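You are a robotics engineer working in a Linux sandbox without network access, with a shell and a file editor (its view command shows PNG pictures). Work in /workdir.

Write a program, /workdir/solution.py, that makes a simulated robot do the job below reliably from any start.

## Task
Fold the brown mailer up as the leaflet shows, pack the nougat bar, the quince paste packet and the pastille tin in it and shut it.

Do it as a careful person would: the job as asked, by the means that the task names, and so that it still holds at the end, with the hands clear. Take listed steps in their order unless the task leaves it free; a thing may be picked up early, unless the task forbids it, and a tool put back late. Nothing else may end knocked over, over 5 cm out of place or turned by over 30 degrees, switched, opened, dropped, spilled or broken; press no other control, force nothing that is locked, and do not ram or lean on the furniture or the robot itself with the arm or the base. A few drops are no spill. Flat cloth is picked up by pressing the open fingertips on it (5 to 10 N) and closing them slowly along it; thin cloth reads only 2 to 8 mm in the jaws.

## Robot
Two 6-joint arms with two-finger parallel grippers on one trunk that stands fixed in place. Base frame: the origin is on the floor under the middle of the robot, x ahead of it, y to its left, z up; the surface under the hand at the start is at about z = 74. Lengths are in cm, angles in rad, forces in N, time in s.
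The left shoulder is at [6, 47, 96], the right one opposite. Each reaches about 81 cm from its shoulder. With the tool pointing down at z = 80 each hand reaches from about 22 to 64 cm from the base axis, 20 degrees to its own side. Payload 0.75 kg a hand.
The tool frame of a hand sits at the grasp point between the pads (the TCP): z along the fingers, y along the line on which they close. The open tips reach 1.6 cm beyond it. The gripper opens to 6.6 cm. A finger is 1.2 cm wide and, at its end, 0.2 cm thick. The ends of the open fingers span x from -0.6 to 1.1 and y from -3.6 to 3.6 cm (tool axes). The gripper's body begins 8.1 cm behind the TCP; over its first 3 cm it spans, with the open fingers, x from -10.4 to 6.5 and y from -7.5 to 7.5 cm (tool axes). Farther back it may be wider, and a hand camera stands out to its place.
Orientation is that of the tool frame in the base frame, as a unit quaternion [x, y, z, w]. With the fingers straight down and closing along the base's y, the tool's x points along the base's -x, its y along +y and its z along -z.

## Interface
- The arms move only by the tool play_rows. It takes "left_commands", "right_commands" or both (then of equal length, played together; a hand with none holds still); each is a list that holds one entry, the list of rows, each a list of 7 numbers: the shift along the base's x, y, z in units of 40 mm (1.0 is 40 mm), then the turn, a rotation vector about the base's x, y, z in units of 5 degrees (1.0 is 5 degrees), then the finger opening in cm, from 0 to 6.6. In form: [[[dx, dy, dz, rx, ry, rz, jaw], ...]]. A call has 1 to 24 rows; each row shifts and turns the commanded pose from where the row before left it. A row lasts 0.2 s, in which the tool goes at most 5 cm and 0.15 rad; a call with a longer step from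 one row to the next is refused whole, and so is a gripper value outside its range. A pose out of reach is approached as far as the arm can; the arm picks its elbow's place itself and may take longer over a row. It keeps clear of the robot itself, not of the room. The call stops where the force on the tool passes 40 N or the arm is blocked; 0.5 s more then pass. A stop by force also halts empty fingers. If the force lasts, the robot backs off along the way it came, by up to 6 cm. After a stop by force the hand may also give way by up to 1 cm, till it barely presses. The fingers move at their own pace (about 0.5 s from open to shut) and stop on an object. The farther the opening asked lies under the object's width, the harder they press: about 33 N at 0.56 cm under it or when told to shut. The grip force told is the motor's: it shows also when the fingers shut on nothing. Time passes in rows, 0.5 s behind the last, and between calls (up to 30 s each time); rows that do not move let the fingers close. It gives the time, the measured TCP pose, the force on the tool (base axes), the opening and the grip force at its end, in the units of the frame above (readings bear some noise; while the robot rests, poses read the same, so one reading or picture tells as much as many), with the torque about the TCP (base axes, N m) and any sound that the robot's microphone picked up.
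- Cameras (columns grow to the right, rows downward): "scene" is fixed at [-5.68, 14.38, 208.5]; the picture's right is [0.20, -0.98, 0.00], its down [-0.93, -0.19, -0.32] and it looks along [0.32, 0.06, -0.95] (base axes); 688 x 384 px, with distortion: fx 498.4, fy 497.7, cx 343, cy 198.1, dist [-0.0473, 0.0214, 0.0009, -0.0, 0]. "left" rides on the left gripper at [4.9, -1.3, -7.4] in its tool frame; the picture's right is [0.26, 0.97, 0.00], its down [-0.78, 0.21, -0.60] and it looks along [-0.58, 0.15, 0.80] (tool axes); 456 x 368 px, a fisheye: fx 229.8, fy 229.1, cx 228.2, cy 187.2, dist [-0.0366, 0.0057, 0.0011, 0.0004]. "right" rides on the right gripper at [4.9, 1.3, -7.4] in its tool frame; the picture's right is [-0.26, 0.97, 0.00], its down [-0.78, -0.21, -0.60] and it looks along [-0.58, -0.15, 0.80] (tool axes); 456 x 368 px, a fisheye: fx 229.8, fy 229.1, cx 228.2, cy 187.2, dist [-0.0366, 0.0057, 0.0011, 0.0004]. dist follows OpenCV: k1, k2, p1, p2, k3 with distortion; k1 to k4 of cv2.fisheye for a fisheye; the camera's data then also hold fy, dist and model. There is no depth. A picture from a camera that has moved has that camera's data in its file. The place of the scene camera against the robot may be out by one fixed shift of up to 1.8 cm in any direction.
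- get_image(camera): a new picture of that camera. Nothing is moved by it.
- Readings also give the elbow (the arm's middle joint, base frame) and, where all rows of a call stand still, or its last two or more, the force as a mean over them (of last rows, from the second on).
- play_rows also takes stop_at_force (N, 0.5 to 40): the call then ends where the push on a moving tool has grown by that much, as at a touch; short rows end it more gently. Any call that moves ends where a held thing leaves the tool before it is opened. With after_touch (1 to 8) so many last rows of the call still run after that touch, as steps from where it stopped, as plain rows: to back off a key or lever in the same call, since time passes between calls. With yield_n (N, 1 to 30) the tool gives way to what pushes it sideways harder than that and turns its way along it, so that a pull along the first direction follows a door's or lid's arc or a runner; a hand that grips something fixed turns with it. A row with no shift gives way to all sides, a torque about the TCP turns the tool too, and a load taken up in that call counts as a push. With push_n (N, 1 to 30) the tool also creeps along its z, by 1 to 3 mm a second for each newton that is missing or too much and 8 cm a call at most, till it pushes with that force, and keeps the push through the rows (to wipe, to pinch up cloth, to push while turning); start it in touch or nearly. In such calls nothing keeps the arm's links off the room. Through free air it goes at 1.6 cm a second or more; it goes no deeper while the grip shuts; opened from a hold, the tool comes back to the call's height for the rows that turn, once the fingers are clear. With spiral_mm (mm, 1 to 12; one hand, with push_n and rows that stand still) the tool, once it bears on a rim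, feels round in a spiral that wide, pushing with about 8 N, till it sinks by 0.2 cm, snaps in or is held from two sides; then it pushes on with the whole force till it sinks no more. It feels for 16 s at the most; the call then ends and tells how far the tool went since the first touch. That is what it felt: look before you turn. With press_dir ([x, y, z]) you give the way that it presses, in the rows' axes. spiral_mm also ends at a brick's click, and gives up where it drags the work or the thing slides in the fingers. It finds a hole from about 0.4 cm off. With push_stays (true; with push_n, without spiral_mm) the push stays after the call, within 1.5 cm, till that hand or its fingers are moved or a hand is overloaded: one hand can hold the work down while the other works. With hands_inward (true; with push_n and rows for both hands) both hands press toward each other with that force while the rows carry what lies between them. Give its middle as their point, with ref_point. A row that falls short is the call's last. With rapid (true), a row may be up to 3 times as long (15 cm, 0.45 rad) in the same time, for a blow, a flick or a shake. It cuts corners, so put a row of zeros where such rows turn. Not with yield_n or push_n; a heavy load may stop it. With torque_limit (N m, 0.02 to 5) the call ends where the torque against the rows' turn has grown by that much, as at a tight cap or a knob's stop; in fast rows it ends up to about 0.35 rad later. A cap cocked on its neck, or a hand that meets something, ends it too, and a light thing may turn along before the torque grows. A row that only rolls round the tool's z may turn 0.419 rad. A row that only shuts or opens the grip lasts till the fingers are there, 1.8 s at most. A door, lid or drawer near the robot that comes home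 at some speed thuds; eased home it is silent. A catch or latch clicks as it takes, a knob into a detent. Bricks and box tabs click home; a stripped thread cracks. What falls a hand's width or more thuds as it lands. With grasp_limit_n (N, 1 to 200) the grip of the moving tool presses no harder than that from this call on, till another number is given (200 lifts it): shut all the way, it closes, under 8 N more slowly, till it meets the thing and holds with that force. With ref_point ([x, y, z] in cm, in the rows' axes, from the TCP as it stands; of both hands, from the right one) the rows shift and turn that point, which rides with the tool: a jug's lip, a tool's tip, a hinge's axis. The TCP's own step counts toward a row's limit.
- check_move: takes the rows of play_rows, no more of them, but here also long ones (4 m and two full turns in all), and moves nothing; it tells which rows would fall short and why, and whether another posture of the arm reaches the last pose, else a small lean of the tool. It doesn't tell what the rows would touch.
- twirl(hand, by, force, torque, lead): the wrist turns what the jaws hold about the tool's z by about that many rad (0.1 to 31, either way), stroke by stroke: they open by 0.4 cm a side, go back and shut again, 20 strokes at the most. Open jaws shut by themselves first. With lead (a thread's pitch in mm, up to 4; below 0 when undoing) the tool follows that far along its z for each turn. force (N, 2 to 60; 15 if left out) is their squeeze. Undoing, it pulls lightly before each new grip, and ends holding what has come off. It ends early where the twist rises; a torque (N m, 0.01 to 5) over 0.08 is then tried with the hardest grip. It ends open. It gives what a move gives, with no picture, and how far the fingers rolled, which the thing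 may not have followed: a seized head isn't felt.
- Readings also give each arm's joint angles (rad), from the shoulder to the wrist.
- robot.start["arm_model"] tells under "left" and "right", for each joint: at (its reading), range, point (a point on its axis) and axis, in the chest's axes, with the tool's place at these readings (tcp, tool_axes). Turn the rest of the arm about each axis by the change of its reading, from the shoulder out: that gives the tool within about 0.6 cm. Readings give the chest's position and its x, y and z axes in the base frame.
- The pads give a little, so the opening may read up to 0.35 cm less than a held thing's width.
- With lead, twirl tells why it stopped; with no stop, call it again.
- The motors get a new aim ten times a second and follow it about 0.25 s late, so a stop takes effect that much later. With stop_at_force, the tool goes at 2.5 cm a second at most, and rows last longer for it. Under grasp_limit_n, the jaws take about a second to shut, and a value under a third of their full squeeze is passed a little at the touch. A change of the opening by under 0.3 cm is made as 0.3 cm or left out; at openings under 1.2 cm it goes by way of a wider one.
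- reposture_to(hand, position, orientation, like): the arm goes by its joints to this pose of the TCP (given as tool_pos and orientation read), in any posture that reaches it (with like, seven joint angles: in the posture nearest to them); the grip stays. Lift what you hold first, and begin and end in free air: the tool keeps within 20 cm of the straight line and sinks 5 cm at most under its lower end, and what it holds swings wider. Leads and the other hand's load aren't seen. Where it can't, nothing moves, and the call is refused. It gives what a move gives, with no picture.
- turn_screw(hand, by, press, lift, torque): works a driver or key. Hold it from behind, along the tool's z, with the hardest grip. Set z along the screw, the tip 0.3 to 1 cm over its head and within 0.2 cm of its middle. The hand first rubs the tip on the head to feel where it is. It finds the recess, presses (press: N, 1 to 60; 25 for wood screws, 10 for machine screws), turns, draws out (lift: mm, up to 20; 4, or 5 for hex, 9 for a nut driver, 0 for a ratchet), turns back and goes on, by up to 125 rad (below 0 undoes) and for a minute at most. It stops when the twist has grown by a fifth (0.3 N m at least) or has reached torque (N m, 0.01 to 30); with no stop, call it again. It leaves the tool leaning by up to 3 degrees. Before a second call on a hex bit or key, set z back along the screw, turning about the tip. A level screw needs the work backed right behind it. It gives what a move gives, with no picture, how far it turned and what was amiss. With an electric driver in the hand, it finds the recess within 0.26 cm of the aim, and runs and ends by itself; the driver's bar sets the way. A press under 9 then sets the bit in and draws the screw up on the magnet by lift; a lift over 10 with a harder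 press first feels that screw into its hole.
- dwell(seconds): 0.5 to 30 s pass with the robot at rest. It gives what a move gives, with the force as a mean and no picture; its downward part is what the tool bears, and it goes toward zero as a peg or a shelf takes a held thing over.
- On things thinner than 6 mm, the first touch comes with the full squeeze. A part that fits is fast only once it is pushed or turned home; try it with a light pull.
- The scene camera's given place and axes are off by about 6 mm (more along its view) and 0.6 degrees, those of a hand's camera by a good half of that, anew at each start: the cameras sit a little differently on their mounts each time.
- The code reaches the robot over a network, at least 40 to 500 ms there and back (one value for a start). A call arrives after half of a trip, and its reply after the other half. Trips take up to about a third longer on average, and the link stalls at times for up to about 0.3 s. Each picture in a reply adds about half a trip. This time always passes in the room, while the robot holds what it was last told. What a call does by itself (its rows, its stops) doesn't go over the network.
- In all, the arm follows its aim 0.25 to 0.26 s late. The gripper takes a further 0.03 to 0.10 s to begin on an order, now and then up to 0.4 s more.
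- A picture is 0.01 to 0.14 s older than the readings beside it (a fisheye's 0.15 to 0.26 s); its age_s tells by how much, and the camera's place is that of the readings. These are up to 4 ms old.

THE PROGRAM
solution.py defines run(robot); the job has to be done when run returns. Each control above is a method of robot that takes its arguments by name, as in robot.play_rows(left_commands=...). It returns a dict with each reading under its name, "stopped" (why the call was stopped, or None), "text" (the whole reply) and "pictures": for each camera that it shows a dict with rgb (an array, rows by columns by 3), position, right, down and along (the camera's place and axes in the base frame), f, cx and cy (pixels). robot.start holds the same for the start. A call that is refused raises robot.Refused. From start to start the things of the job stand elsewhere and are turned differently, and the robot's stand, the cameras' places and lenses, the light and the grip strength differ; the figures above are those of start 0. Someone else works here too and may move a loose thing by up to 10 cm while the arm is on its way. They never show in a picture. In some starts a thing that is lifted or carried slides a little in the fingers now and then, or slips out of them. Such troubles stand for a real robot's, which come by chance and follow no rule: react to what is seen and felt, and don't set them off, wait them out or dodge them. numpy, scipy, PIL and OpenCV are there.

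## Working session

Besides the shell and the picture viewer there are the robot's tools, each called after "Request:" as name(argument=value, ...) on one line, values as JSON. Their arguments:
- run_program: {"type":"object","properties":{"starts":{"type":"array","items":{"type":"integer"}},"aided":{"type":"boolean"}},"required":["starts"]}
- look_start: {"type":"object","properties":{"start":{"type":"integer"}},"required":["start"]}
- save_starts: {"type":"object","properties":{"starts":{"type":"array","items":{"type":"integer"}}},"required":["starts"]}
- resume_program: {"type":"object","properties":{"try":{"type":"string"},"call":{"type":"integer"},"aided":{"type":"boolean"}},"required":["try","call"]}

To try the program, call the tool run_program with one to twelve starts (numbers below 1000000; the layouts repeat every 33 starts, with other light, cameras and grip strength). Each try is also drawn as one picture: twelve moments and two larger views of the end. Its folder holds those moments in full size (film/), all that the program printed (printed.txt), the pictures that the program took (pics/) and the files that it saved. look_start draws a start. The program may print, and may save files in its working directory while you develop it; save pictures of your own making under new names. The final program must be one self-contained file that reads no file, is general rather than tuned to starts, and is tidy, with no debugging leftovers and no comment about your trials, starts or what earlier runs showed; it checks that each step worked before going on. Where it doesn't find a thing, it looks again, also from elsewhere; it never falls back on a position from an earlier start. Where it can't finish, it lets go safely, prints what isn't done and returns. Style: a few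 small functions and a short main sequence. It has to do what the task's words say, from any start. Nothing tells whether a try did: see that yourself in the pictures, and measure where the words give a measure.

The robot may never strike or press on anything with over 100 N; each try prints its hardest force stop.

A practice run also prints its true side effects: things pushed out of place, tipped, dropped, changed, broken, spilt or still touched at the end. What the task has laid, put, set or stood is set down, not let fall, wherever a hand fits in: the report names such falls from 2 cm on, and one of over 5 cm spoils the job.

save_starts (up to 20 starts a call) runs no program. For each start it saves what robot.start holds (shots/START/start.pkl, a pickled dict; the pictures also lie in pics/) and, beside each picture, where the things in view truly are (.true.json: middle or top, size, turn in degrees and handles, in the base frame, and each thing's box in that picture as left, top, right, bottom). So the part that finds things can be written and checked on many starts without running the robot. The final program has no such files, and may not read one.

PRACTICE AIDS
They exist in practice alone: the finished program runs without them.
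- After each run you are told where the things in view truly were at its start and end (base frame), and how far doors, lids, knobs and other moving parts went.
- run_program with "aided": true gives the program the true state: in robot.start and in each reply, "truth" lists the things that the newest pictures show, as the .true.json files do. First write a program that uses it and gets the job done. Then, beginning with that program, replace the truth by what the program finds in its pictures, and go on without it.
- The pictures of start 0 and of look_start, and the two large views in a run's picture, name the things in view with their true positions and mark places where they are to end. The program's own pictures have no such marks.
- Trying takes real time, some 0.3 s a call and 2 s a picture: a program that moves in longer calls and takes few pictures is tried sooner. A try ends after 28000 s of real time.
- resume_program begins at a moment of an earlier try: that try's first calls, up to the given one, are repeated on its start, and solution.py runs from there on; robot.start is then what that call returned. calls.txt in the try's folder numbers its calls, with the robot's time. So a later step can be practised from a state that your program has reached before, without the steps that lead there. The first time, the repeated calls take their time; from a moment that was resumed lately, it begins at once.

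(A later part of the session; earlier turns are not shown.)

```bash
cd /workdir; cat motion.py; cat hands.py
```

```text
import numpy as np
import cv2
from scipy.optimize import least_squares
from scipy.spatial.transform import Rotation as Rot

X, Y, Z = np.eye(3)
HANDS = ('left', 'right')
JOINTS = [0, 1, 3, 4, 5, 6]                 # the readings list one joint that is fixed
TIP = np.array([0.4, 0.0, 1.55])            # middle of the fingers' ends, in tool axes
SLACK = np.array([0.003, 0.016, 0.008, 0.002, 0.005, 0.002])   # lag of each joint by friction, rad


class Failed(Exception):
    pass


def unit(v):
    return np.asarray(v, float) / np.linalg.norm(v)


def turn(axis, deg):
    return cv2.Rodrigues(unit(axis) * np.radians(deg))[0]


def frame(z, y):
    z = unit(z)
    y = unit(y - z * np.dot(y, z))
    return np.column_stack([np.cross(y, z), y, z])


def rotvec(R):
    return Rot.from_matrix(R).as_rotvec()


class Arm:
    """Kinematics of one arm, and what it was last told."""

    def __init__(self, start, hand):
        model, chest = start['arm_model'][hand], np.array(start['chest position'])
        self.q0 = np.array(model['at'])[JOINTS]
        self.range = np.array(model['range'])[JOINTS]
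        self.points = np.array(model['point'])[JOINTS] + chest
        self.axes = np.array([unit(model['axis'][j]) for j in JOINTS])
        self.cross = [np.cross(np.eye(3), a) for a in self.axes]
        self.R0 = Rot.from_matrix(np.array(model['tool_axes']).T).as_matrix()
        self.tip0 = np.array(model['tcp']) + chest + self.R0 @ TIP
        self.hand = hand
        self.zero = np.zeros(6)             # true joint angles less their readings
        self.sag = np.zeros(6)              # command less reading, apart from friction
        self.way = np.zeros(6)              # the way each joint last turned
        self.crept = False                  # force control has shifted the command
        self.read(start)
        self.told = self.q.copy()
        self.aim = self.pose()
        self.jaw = min(6.6, self.opening)

    def read(self, reply):
        R = Rot.from_quat(reply[self.hand + '_orientation']).as_matrix()
        q = np.array(reply[self.hand + '_joint angles'])[JOINTS]
        self.q = self.ik(reply[self.hand + '_tool_pos'] + R @ TIP, R, q)[0] if abs(q[4]) > 0.3 else q
        self.opening = reply[self.hand + '_opening']
        self.force = np.array(reply[self.hand + '_force'])

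    def fk(self, q):
        R, t, points, axes = np.eye(3), np.zeros(3), [], []
        for a, K, p, d in zip(self.axes, self.cross, self.points, q - self.q0):
            points.append(R @ p + t)
            axes.append(R @ a)
            step = np.eye(3) + np.sin(d) * K + (1 - np.cos(d)) * K @ K
            t, R = t + R @ (p - step @ p), R @ step
        tip, axes = R @ self.tip0 + t, np.array(axes)
        return tip, R @ self.R0, np.vstack([np.cross(axes, tip - np.array(points)).T, axes.T])

    def ik(self, tip, R, q):
        for _ in range(60):
            p, S, J = self.fk(q)
            miss = np.r_[tip - p, 20 * rotvec(R @ S.T)]
            if np.abs(miss).max() < 2e-3:
                break
            J[3:] *= 20
            d = np.linalg.solve(J.T @ J + 0.05 * np.eye(6), J.T @ miss)
            q = q + d * min(1, 0.3 / np.abs(d).max())
        return q, np.abs(miss).max()

    def posture(self, tip, R):
        """Joint angles for a pose, with the wrist bent the usual way; None if it is out of reach."""
        for roll, spin in ((0, 0), (0, 2), (0, -2), (1.5, -1), (-1.5, 1)):
            q, miss = self.ik(tip, R, np.array([0.8 if self.hand == 'right' else -0.8, 0.5, 1.3, roll, 1.2, spin]))
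            if q[4] < 0:
                q = q * [1, 1, 1, 1, -1, 1] + [0, 0, 0, np.pi, 0, np.pi]
            q = (q + np.pi) % (2 * np.pi) - np.pi
            if miss < 0.1 and self.allows(q, 0.03):
                return q
        return None

    def allows(self, q, margin=0):
        return np.all(q - self.zero > self.range[:, 0] + margin) and np.all(q - self.zero < self.range[:, 1] - margin)

    def pose(self):
        return self.fk(self.q + self.zero)[:2]

    def follow(self, shift):
        """Book a shift of the command that force control has made."""
        tip, R, _ = self.fk(self.told)
        self.told, self.aim = self.ik(tip + shift, R, self.told)[0], (self.aim[0] + shift, self.aim[1])

    def commands(self, poses, lead=True):
        """Joint commands that lead the soft, rubbing joints through these true poses."""
        q, mark, out = self.q + self.zero, self.q + self.zero, []
        for tip, R, _ in poses:
            q, miss = self.ik(tip, R, q)
            if miss > 0.3 or not self.allows(q):
                raise Failed(f'the {self.hand} hand cannot reach {np.round(tip)} {miss:.1f} {q.round(2)}')
            moved = (np.abs(q - mark) > 0.003) & lead
            self.way = np.where(moved, np.sign(q - mark), self.way)
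            mark = np.where(moved, q, mark)
            out.append((q - self.zero + self.sag + SLACK * self.way, self.way))
        return out


def spread(paths, step, angle):
    """Cut the hands' paths of (tip, R, jaw) into common steps."""
    n = max(map(len, paths.values()))
    paths = {h: p + [p[-1]] * (n - len(p)) for h, p in paths.items()}
    out = {h: [] for h in paths}
    for k in range(1, n):
        legs = {h: (p[k][0] - p[k - 1][0], rotvec(p[k][1] @ p[k - 1][1].T)) for h, p in paths.items()}
        m = int(max(max(np.linalg.norm(d) / step, np.linalg.norm(w) / angle) for d, w in legs.values()) + 0.999) or 1
        for h, (d, w) in legs.items():
            tip, R, jaw = paths[h][k - 1]
            out[h] += [(tip + d * t, Rot.from_rotvec(w * t).as_matrix() @ R, jaw * (1 - t) + paths[h][k][2] * t)
                       for t in np.arange(1, m + 1) / m]
    return out


class Body:
    """Both arms, moved by the true poses of their fingertips."""

    def __init__(self, robot):
        self.robot = robot
        self.arm = {h: Arm(robot.start, h) for h in HANDS}
        self.heard = ''

    def note(self, reply):
        for arm in self.arm.values():
            arm.read(reply)
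        self.heard += reply['text']

    def move(self, paths, step=2.5, angle=0.11, rest=0, free=False, lead=True, **force):
        """Take each hand through its waypoints (tip, R, jaw); None or a missing item stays as it was."""
        full = {}
        for h, path in paths.items():
            full[h] = [(*self.arm[h].aim, self.arm[h].jaw)]
            for point in path:
                point = tuple(point) + (None,) * (3 - len(point))
                full[h].append(tuple(a if b is None else b for a, b in zip(full[h][-1], point)))
        poses = {h: p + p[-1:] * rest for h, p in spread(full, step, angle).items()}
        plan = {h: self.arm[h].commands(p, lead) for h, p in poses.items()}
        before = {h: self.arm[h].q for h in paths}
        rows = {h: self.rows(self.arm[h], plan[h], poses[h]) for h in paths}
        for k in range(0, len(next(iter(rows.values()))), 24):
            reply = self.robot.play_rows(**{h + '_commands': [r[k:k + 24]] for h, r in rows.items()}, **force)
            self.note(reply)
            if reply['stopped'] or 'out of reach' in reply['text']:
                for h in paths:
                    arm = self.arm[h]
                    arm.told, arm.aim, arm.way = arm.q.copy(), arm.pose(), np.zeros(6)
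                    arm.crept = False
                print('STOP', reply['stopped'] or [v for k, v in reply.items() if 'reach' in k])
                return False
        for h in paths:
            arm = self.arm[h]
            arm.told, arm.aim, arm.jaw = plan[h][-1][0], poses[h][-1][:2], poses[h][-1][2]
            off = arm.pose()[0] - arm.aim[0]
            if 'push_n' in force:
                arm.follow(unit(force['press_dir']) * (off @ unit(force['press_dir'])))
                arm.crept = True
            elif free and arm.crept:
                arm.follow(off)
                arm.crept = False
            elif free:
                lag = arm.told - arm.q
                sliding = (arm.q - before[h]) * arm.way > 0.002
                arm.sag = np.where(sliding, lag - SLACK * arm.way, np.clip(arm.sag, lag - SLACK, lag + SLACK))
        return True

    def swing(self, hand, tip, R):
        """Waypoints to a pose by way of the joints, so that the wrist turns the way it can."""
        arm = self.arm[hand]
        q0, q1 = arm.q + arm.zero, arm.posture(tip, R)
        if q1 is None:
            raise Failed(f'the {hand} hand cannot reach {np.round(tip)}')
        path = []
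        for t in np.linspace(0, 1, int(np.abs(q1 - q0).max() / 0.1) + 2)[1:]:
            p, S, _ = arm.fk(q0 + t * (q1 - q0))
            path.append((np.r_[p[:2], max(p[2], arm.aim[0][2] * (1 - t) + tip[2] * t)], S))
        return path

    @staticmethod
    def rows(arm, plan, poses):
        rows, (p0, R0, _) = [], arm.fk(arm.told)
        for (q, _), (_, _, jaw) in zip(plan, poses):
            p, R, _ = arm.fk(q)
            shift, spin = (p - R @ TIP) - (p0 - R0 @ TIP), rotvec(R @ R0.T)
            cut = min(1, 4.9 / (np.linalg.norm(shift) + 1e-9), 0.148 / (np.linalg.norm(spin) + 1e-9))
            rows.append([float(v) for v in (*shift * cut / 4, *np.degrees(spin) * cut / 5, np.clip(jaw, 0, 6.6))])
            R1 = Rot.from_rotvec(spin * cut).as_matrix() @ R0
            p0, R0 = p0 - R0 @ TIP + shift * cut + R1 @ TIP, R1
        return rows
SIDE = {'left': -1, 'right': 1}
OTHER = {'left': 'right', 'right': 'left'}


def tool(lean, tilt, eye=-Y):
    """Tool axes: the fingers lean `tilt` degrees off the vertical toward `lean`, the camera is on the side `eye`."""
    z = unit([*lean, 0]) * np.sin(np.radians(tilt)) - Z * np.cos(np.radians(tilt))
    return frame(z, np.cross(z, eye))


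def polar(r, deg):
    return r * np.array([np.cos(np.radians(deg)), np.sin(np.radians(deg))])


def finger(point, R, jaw, side):
    """The waypoint that puts the tip of the finger toward `side` on a point."""
    return np.asarray(point, float) - R[:, 1] * np.sign(R[:, 1] @ side) * jaw / 2, R, jaw


class Hands(Body):
    """Moves in the mailer's frame. Points are given for the right hand, and mirrored for the left."""

    def __init__(self, robot):
        super().__init__(robot)
        self.x = unknown()
        for hand, arm in self.arm.items():
            self.x[hand + ' mount'] = camera_mount([View(hand, robot.start['pictures'][hand], arm)])

    def axes(self, hand):
        return turn(Z, self.x['pose'][3]) * [SIDE[hand], 1, 1]

    def at(self, hand):
        return (self.arm[hand].pose()[0] - self.x['pose'][:3]) @ self.axes(hand)

    def aim(self, hand):
        return (self.arm[hand].aim[0] - self.x['pose'][:3]) @ self.axes(hand)

    def placed(self, hand, path):
        B, out = self.axes(hand), []
        for p, R, jaw in (tuple(w) + (None,) * (3 - len(w)) for w in path):
            out.append((None if p is None else self.x['pose'][:3] + B @ p,
                        None if R is None else B @ R * [1, SIDE[hand], 1], jaw))
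        return out

    def go(self, hand, *path, **how):
        if 'press_dir' in how:
            how['press_dir'] = [float(v) for v in self.axes(hand) @ how['press_dir']]
        return self.move({hand: self.placed(hand, path)}, **how)

    def fly(self, hand, first, *path):
        """A quick move through free air."""
        tip, R, jaw = self.placed(hand, [first])[0]
        way = [(*w, jaw) for w in self.swing(hand, tip, R)] + self.placed(hand, path)
        return self.move({hand: way}, step=4, angle=0.14, free=True)

    def view(self, camera):
        reply = self.robot.get_image(camera=camera)
        self.note(reply)
        return View(camera, reply['pictures'][camera], self.arm.get(camera))

    def look(self, cameras, creases={}, shift=0.7):
        views = [self.view(c) for c in cameras]
        self.x, support = fit(views, self.x, {'pose': [shift, shift, 0.1, 3 * shift], **creases})
        return support

    def calibrate(self):
        """Find the joints' offsets from pictures of the flat blank."""
        views = []
        for point, R in (((13, -3, 12), tool((-1, 0), 5)), ((17, 6, 7), tool((-1, 0), 40)),
                         ((14, 0, 10), tool((-1, 0.5), 15, (1, 0, 0)))):
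            self.move({h: [(*w, 6.6) for w in self.swing(h, *self.placed(h, [(point, R)])[0][:2])] for h in HANDS},
                      step=4, angle=0.14, rest=1, free=True)
            views += [self.view(h) for h in HANDS]
        for hand in HANDS:
            self.x[hand + ' mount'] = camera_mount([v for v in views if v.name == hand])
        self.x, support = fit(views, self.x, {'pose': [1, 1, 0.001, 2], 'left joints': 0.03, 'right joints': 0.03},
                              (30, 20, 12, 6, 3, 2.5))
        for hand, arm in self.arm.items():
            arm.zero = self.x[hand + ' joints']
            arm.aim = arm.pose()
        return support

    def hold(self, hand, u, v, R, force=18):
        """Press the card on the table with the fingertips, and keep it so."""
        self.fly(hand, ((u, v, 9), R, 0))
        self.go(hand, ((u, v, 0.7),), free=True, rest=1)
        self.go(hand, (None,), rest=6, push_n=force, press_dir=-Z, push_stays=True)

    def up(self, hand, by=(0, 0, 9)):
        start = self.aim(hand)
        self.go(hand, (start + 3 * unit(by),), step=0.7, free=True)
        self.go(hand, (np.r_[start[:2], self.aim(hand)[2] - 3 * unit(by)[2]] + by,), free=True)
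```

```bash
cd /workdir; cat dev.py; cat exp.py; cat mk.py loc.py jt.py
```

```text
import builtins, pickle, copy, base64, zlib
np.set_printoptions(suppress=True,precision=2,linewidth=200)
LOCAL='PAR' in globals()
LOG=open('log.txt','w')
def print(*a):
    builtins.print(*a,file=LOG,flush=True)
    if globals().get('ECHO'): builtins.print(*a)
SHORT={'front':'F','back':'B','lid':'lid','tuck':'tuck'}
for s_,S_ in (('left','L'),('right','R')):
    for a_,b_ in (('outer','o'),('top','t'),('inner','i'),('front ear','fe'),('back ear','be'),('wing','w')): SHORT[s_+' '+a_]=S_+b_
def crease_name(n): return n[13:].replace('wall top','top').replace(' wall','').replace(' flap','').replace('lid wing','wing')
def devify(Base):
  class Dev(Base):
    def __init__(s,robot):
        s.truth={}; s.fresh=set(); s.t=0; s.calls=0; s.shots=[]; s.marks={}; s.stops=0; s.take(robot.start); s.model={k:robot.start.get(k) for k in robot.start if k not in('pictures','truth')}; super().__init__(robot)
    def take(s,rep):
        s.fresh=set()
        for t in rep.get('truth',[]) or []: s.truth[t['name']]=t; s.fresh.add(t['name'])
    def note(s,rep):
        super().note(rep); s.take(rep); s.t=rep['time_s']; s.calls+=1
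        x=[l for l in rep['text'].split('\n') if l and not l.startswith(('left_','right_','chest','time_s','left joints','right joints','stopped','stops so far','left hand out','right hand out','scene','picture'))]
        if x: print('TEXT',x)
    def move(s,*a,**k):
        ok=super().move(*a,**k); s.stops+=(not ok)
        if s.stops>globals().get('STOPS',3): raise Failed('too many stops')
        return ok
    def ang(s): return {crease_name(n):t['now'] for n,t in s.truth.items() if 'now' in t}
    def pose(s): m=s.truth['brown mailer']; return np.array([*m['centre'][:2],74,m['yaw']])
    def cheat(s): s.x.update(s.ang())
    def view(s,c):
        v=super().view(c)
        if not LOCAL:
            s.shots.append(dict(cam=c,pic={**v.data,'rgb':cv2.imencode('.png',np.asarray(v.data['rgb']))[1]},q=getattr(v,'q',None),opening=getattr(v,'opening',None),x=dict(s.x),ang=s.ang(),fresh={crease_name(n) for n in s.fresh},truth=dict(s.truth),t=s.t,tag=getattr(s,'tag','')))
        return v
    def mark(s,name):
        d={k:v for k,v in s.__dict__.items() if k not in('robot','arm','shots','marks')}; d['heard']=''
        s.marks[name]=copy.deepcopy(dict(job=d,arm={h:a.__dict__ for h,a in s.arm.items()})); print('==',name,'call',s.calls,'t',s.t)
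        if LOCAL: s.robot.store(name,s.marks[name])
    @classmethod
    def restore(cls,robot,mark):
        s=cls.__new__(cls); s.__dict__.update(mark['job']); s.robot=robot; s.shots=[]; s.marks={}; s.arm={}; s.stops=0
        for h,d in mark['arm'].items(): s.arm[h]=Arm.__new__(Arm); s.arm[h].__dict__.update(d)
        return s
    def dump(s): pickle.dump(dict(model=s.model,shots=s.shots),open('views.pkl','wb')); pickle.dump(s.marks,open('marks.pkl','wb'))
    def state(s):
        m=s.truth.get('brown mailer')
        if not m: return ''
        d=(s.x['pose']-s.pose())[[0,1,3]]
        return f"box{d.round(1)}{'t%.0f'%m['tilt'] if m['tilt']>.5 else ''} "+' '.join(f"{SHORT[crease_name(n)]}={t['now']:.0f}{'' if n in s.fresh else '?'}" for n,t in s.truth.items() if 'now' in t and abs(t['now'])>1.5)
    def show(s,tag,h,snap=True,**kw):
        a=s.arm[h]; s.tag=tag
        print(tag,h[0],s.at(h).round(1),'e',(s.at(h)-s.aim(h)).round(1),'F',(a.force@s.axes(h)).round(),s.state())
        if snap and LOCAL: s.robot.snap(tag,**kw)
  return Dev
def play(Job,robot,STEPS):
    R=globals().get('RESUME'); names=[n for n,_ in STEPS]; last=globals().get('LAST') or names[-1]
    b=Job.restore(robot,R[1]) if R else Job(robot)
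    try:
        for name,step in STEPS[names.index(R[0]) if R else 0:names.index(last)+1]: b.mark(name); step(b)
        b.mark((names+['end'])[names.index(last)+1])
    except Failed as e: print('FAILED',e)
    except Exception:
        import traceback; print(traceback.format_exc())
    finally: print('time',b.t); b.dump()
WORK=np.array([36,0,74,-90.])
def ramp(a,*knots): return [np.interp(a,[k[0] for k in knots],[k[i] for k in knots]) for i in range(1,len(knots[0]))]
class Job(devify(Hands)):
    def see(s,*cams):
        vs=[s.view(c) for c in cams]; s.cheat(); s.x,n=fit(vs,s.x,{'pose':[.7,.7,.1,2]}); d=s.x['pose']-s.pose(); print('  look',n,d)
        if np.abs(d[:2]).max()>.6 or abs(d[3])>2.5: s.x['pose']=s.pose(); print('  LOST')
    def both(s,make,**how): return s.move({h:s.placed(h,make(h)) for h in HANDS},**how)
    def drag(s,goal):
        R=tool((-1,0),18); s.move({h:[(*w,0) for w in s.swing(h,*s.placed(h,[((14,0,6),R)])[0][:2])] for h in HANDS},step=4,angle=.14,free=True)
        s.both(lambda h:[((14,0,0.7),)],free=True,rest=1); s.both(lambda h:[(None,)],rest=4,push_n=3,press_dir=[0,0,-1]); s.show('press','left',False)
        start=s.x['pose']; path={h:[] for h in HANDS}
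        for t in np.linspace(0,1,6)[1:]:
            s.x['pose']=start+t*(goal-start)
            for h in HANDS: path[h]+=s.placed(h,[((14,0,0.7),R)])
        s.move(path,step=1.2,rest=1,push_n=3,press_dir=[0,0,-1]); s.show('dragged','left'); s.show('dragged','right',False)
        s.both(lambda h:[((14,0,4),)],step=1,free=True); s.both(lambda h:[((15,0,10),None,6.6)],free=True); s.x['pose']=s.pose(); s.see(*HANDS)
    def scoop(s,h,hinge,out,L,R,jaw,name,to,n=0):
        W=lambda r,z:finger(np.r_[np.add(hinge,r*out[:2]),z],R,jaw,out)
        s.fly(h,W(L+1,6),W(L+.8,1.2)); s.see(h)
        s.go(h,W(L+.45,.3),step=.5,free=True); s.go(h,(None,),rest=3,push_n=2,press_dir=-Z); s.show('down',h,False)
        s.go(h,(s.aim(h)-.75*out-.1*Z,),step=.25,rest=1); s.show('in',h,False); z0=s.at(h)[2]
        s.go(h,(s.aim(h)+1.5*Z,),step=.12,lead=False,push_n=6,press_dir=-out); s.show('ease',h,False)
        for _ in range(8):
            z=s.at(h)[2]-z0; dz=min(1.5,polar(L,to)[1]-z); r=(s.at(h)-W(0,0)[0])@out
            if dz<.4 or r<np.sqrt(L*L-z*z)-2.2: break
            s.go(h,(s.aim(h)+dz*Z+out*(np.sqrt(L*L-(z+dz)**2)-np.sqrt(L*L-z*z)),),step=.3,lead=False,push_n=6,press_dir=-out); s.show('rise',h,False)
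        LOCAL and s.robot.snap('scooped'); p=s.at(h)
        s.go(h,(p+2*out,),step=.7,free=True); s.go(h,W(L+1.5,max(2.5,z)),W(L+1.5,2.5),step=1.5,free=True); s.see(h); s.show('off',h,False); A=s.ang()
        if A[name]+(A[h+' top']+2*A[h+' outer'] if 'inner' in name else 0)>9: return
        if n==2: raise Failed('scoop')
        s.scoop(h,hinge,out,L,R,jaw,name,to,n+1)
def back_pose(a,jaw=6.6,u=7):
    r,tilt,pitch=ramp(a,(0,8.8,50,0),(15,8.8,64,0),(30,8,78,5),(50,6.8,86,12),(75,6.2,88,15),(100,6.2,112,13),(120,6.2,135,10),(145,6.2,164,5),(178,5.6,183,0))
    R=turn(X,a)@turn(Y,tilt-90)@turn(Z,pitch)@tool((-1,0),90)
    p=polar(r,a)+polar(.135,a-90)
    return np.array([u,5.65+p[0],p[1]+.135])-R[:,1]*np.sign(tool((-1,0),90)[2,1])*-jaw/2,R,jaw
def place(b): print('calib',b.calibrate(),b.x['pose']-b.pose(),np.degrees(b.x['left joints']),np.degrees(b.x['right joints'])); b.drag(WORK)
def wing(b):
    h='right'; b.hold('left',7,15,tool((-1,0),22)); b.show('hold','left',False)
    R=tool((-1,0),50); W=lambda *p:finger(p,R,6.6,X)
    b.scoop(h,(8.25,18.5),X,5.65,R,6.6,'right wing',35)
    b.up('left'); b.hold('left',7,-2,tool((-1,0.3),20,Y)); b.show('hold','left',False)
    b.go(h,W(15,17,.4),W(11,16,.3),step=.8,free=True); b.show('under',h); b.go(h,W(8.5,15,.1),W(7,14.45,.2),step=.5); b.show('under',h)
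def back1(b):
    h='right'
    for a0,a1 in((0,30),(30,55),(55,75)):
        b.go(h,*[back_pose(a) for a in np.linspace(a0,a1,7)[1:]],step=.8); b.show(f'back {a1}',h)
    b.see('left','right'); b.go(h,back_pose(75,.27),step=.5); b.go(h,(None,None,0),rest=2); b.show('pinch',h)
    b.up('left',(5,-2,7)); b.hold('left',20,0,tool((-1,0),15)); b.show('hold','left',False); b.go(h,back_pose(75),step=.5)
def back2(b):
    h='right'; a0=75
    for a1 in(100,120,140,152,165,178):
        b.go(h,*[back_pose(a) for a in np.linspace(a0,a1,5)[1:]],step=.8,rest=1); b.show(f'back {a1}',h); a0=a1
        if (b.at(h)-b.aim(h))[2]>1.3: break
    b.view('left'); b.view('scene')
    for a1 in(130,100,75,55):
        b.go(h,*[back_pose(a) for a in np.linspace(a0,a1,7)[1:]],step=1.2,rest=2); b.show(f'back {a1}',h); a0=a1
    b.go(h,back_pose(55,u=17),step=1.5); b.up(h,(3,0,6)); b.view(h); b.view('left'); b.show('out',h)
def front(b):
    h='right'; b.hold('left',7,4.6,tool((-1,.2),25,Y)); b.show('hold','left',False)
    b.scoop(h,(6,-5.65),-Y,6.45,tool((0,1),4,-X),3,'front',52)
    def W(a):
        r,low,tilt=ramp(a,(45,6.45,1.2,4),(70,5.6,.3,10),(110,5,0,20),(150,5,0,15),(180,5,0,10)); p=polar(r,a)+polar(.135,a-90)-[0,low]
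        return finger((6,-5.65-p[0],p[1]+.135),tool((0,1),tilt,-X),3,-Y)
    a0=20; b.go(h,finger((6,-12.7,1.2),tool((0,1),4,-X),3,-Y),free=True)
    for a1 in(55,90,130,142,154,166,178,110,55):
        if a1>a0>130 and (b.at(h)-b.aim(h))[2]>.9: continue
        b.go(h,*[W(a) for a in np.linspace(a0,a1,7)],step=.8,rest=1); b.show(f'front {a1}',h); a0=a1
    b.up(h); b.view(h); b.show('out',h)
def ears(b,h,ws=(1,-1)):
    for w in ws:
        R=tool((-1,0),52)
        def W(a,z=2.2): p=polar(3.6,a)+polar(.7,a-90)*(1 if a<60 else .5); return (9+p[0],w*(5.65-p[1]),z),R,0
        b.fly(h,((17,w*8.5,8),R,0),((16.5,w*8.5,2.5),)); b.go(h,((12.6,w*8.2,2.2),),free=True); a0=0
        for a1 in(60,110,150):
            b.go(h,*[W(a) for a in np.linspace(a0,a1,6)],step=.8,rest=1); b.show(f'ear {a1}',h,at=(5,0,3),zoom=1.4); a0=a1
        b.go(h,*[W(a) for a in(120,90)],((14,w*2.5,2.5),),((17,w*2.5,6),),step=1.2); b.view(h); b.show('out',h,at=(5,0,3),zoom=1.4)
def side(b,h):
    b.see(h); b.scoop(h,(16.3,0),X,6.62,tool((-1,0),30),4,h+' inner',70)
def side_point(outer,total,r):
    return np.array([9.33,.135])+polar(6.51,outer)+polar(.66,(outer+total)/2)+polar(r,total)+polar(.135,total-90)
def tips(P,Q):
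    d=np.subtract(Q,P); return (P[0]+d[0]/2,0,P[1]+d[1]/2),tool((-1,0),np.degrees(np.arctan2(-d[1],d[0]))),np.hypot(*d)
ROLL=[((19,2.3),(19.9,1.1)),((16.3,5.2),(17.9,2.1)),((12.6,7.4),(14.1,3.3)),((10,8.1),(11.7,4.2)),((7.2,8.4),(10.1,4.9)),((5.4,6.6),(9.7,4.6)),((5.6,4.3),(9.7,3.4)),((6.9,3),(9.6,2.8)),((8,2.6),(9.5,2.6))]
def roll(b,h):
    kw=dict(eye=(9,-24,26),at=(10,0,4),zoom=1.3)
    b.go(h,tips((25,4),(25.9,2.8)),tips((23,2.2),(23.9,1)),step=1,free=True)
    for P,Q in ROLL: b.go(h,tips(P,Q),step=.5); b.show('roll',h,**kw)
    b.go(h,(None,None,0),rest=4); b.show('pinch',h,**kw); print('opening',b.arm[h].opening)
    b.go(h,(None,None,4),rest=2); b.show('open',h,**kw); b.up(h); b.view(h); b.view('scene'); b.show('out',h)
A=[('place',place),('wing',wing),('back1',back1),('back2',back2)]
B=[('place',place),('front',front),('rears',lambda b:ears(b,'right',(-1,))),('rside',lambda b:side(b,'right')),('rroll',lambda b:roll(b,'right'))]
class Start(Job):
    def __init__(s,robot): super().__init__(robot); s.x['pose']=s.pose()
def run(robot):
    m=[t for t in robot.start['truth'] if t['name']=='brown mailer'][0]
    play(Start,robot,globals().get('PLAN') or (A if m['centre'][0]<34.5 else B))
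"""python mk.py [RUN STEP] [to=STEP] [NAME=val]: write solution.py (dev build), to be resumed from that run's mark"""
import sys,pickle,base64,zlib
a=[x for x in sys.argv[1:] if '=' not in x]; kw=dict(x.split('=') for x in sys.argv[1:] if '=' in x)
src='\n\n'.join(open(p).read() for p in open('parts').read().split())+f"\nLAST={kw.pop('to',None)!r}\n"+''.join(f'{k}={v}\n' for k,v in kw.items())
if a:
    m=pickle.load(open(f'runs/{a[0]}/marks.pkl','rb'))[a[1]]; print('resume at call',m['job']['calls'],'t',m['job']['t'])
    src+=f"RESUME={a[1]!r},pickle.loads(zlib.decompress(base64.b64decode({base64.b64encode(zlib.compress(pickle.dumps(m)))!r})))\n"
open('solution.py','w').write(src)
"""python loc.py START [x,y,yaw|-] [par=val ...] [at=STEP to=STEP]: build and run on my stand-in"""
import sim,sys,time,os,traceback,pickle
PARTS=open('parts').read().split(); src='\n\n'.join(open(p).read() for p in PARTS); open('build.py','w').write(src)
def val(v):
    try: return eval(v,{},{})
    except Exception: return v
a=sys.argv[1:]; pose=eval(a[1]) if len(a)>1 and a[1]!='-' else None; par={k:val(v) for k,v in(x.split('=') for x in a[2:])}
r=sim.Robot(int(a[0]),par,pose); r.key=f"/workdir/tmp/ck_{par.get('ck',a[0])}_"; os.chdir('tmp'); G={'ECHO':par.get('echo',1),'PAR':par,'LAST':par.get('to')}; t=time.time()
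if 'at' in par: G['RESUME']=par['at'],r.load(par['at'])
try: exec(compile(src,'/workdir/build.py','exec'),G); G['run'](r)
except Exception: traceback.print_exc()
print('real',round(time.time()-t),'calls',r.n,'hardest',round(r.hard))
if r.film: r.film=r.film[par.get('f0',0):][:30]; r.save(par.get('out','a')+'.png',6)
import sys,pickle; sys.path.insert(0,'/workdir')
for p in ('motion.py','vision.py','hands.py'): exec(open('/workdir/'+p).read())
np.set_printoptions(precision=2,suppress=True,linewidth=200)
ST=pickle.load(open('/workdir/shots/6/start.pkl','rb')); ARM={h:Arm(ST,h) for h in HANDS}
def ramp(a,*knots): return [np.interp(a,[k[0] for k in knots],[k[i] for k in knots]) for i in range(1,len(knots[0]))]
def joints(path,h='right',pose=(36,0,74,-90),tags=None):
    B=turn(Z,pose[3])*[SIDE[h],1,1]; q=None
    for k,(p,R,*_) in enumerate(path):
        tip,S=np.array(pose[:3])+B@p,B@R*[1,SIDE[h],1]
        if q is None: q=ARM[h].posture(tip,S); m=0
        else: q,m=ARM[h].ik(tip,S,q)
        print(tags[k] if tags is not None else k,q,'' if m<.1 else f'MISS {m:.1f}','' if q is not None and ARM[h].allows(q) else 'LIMIT')
```

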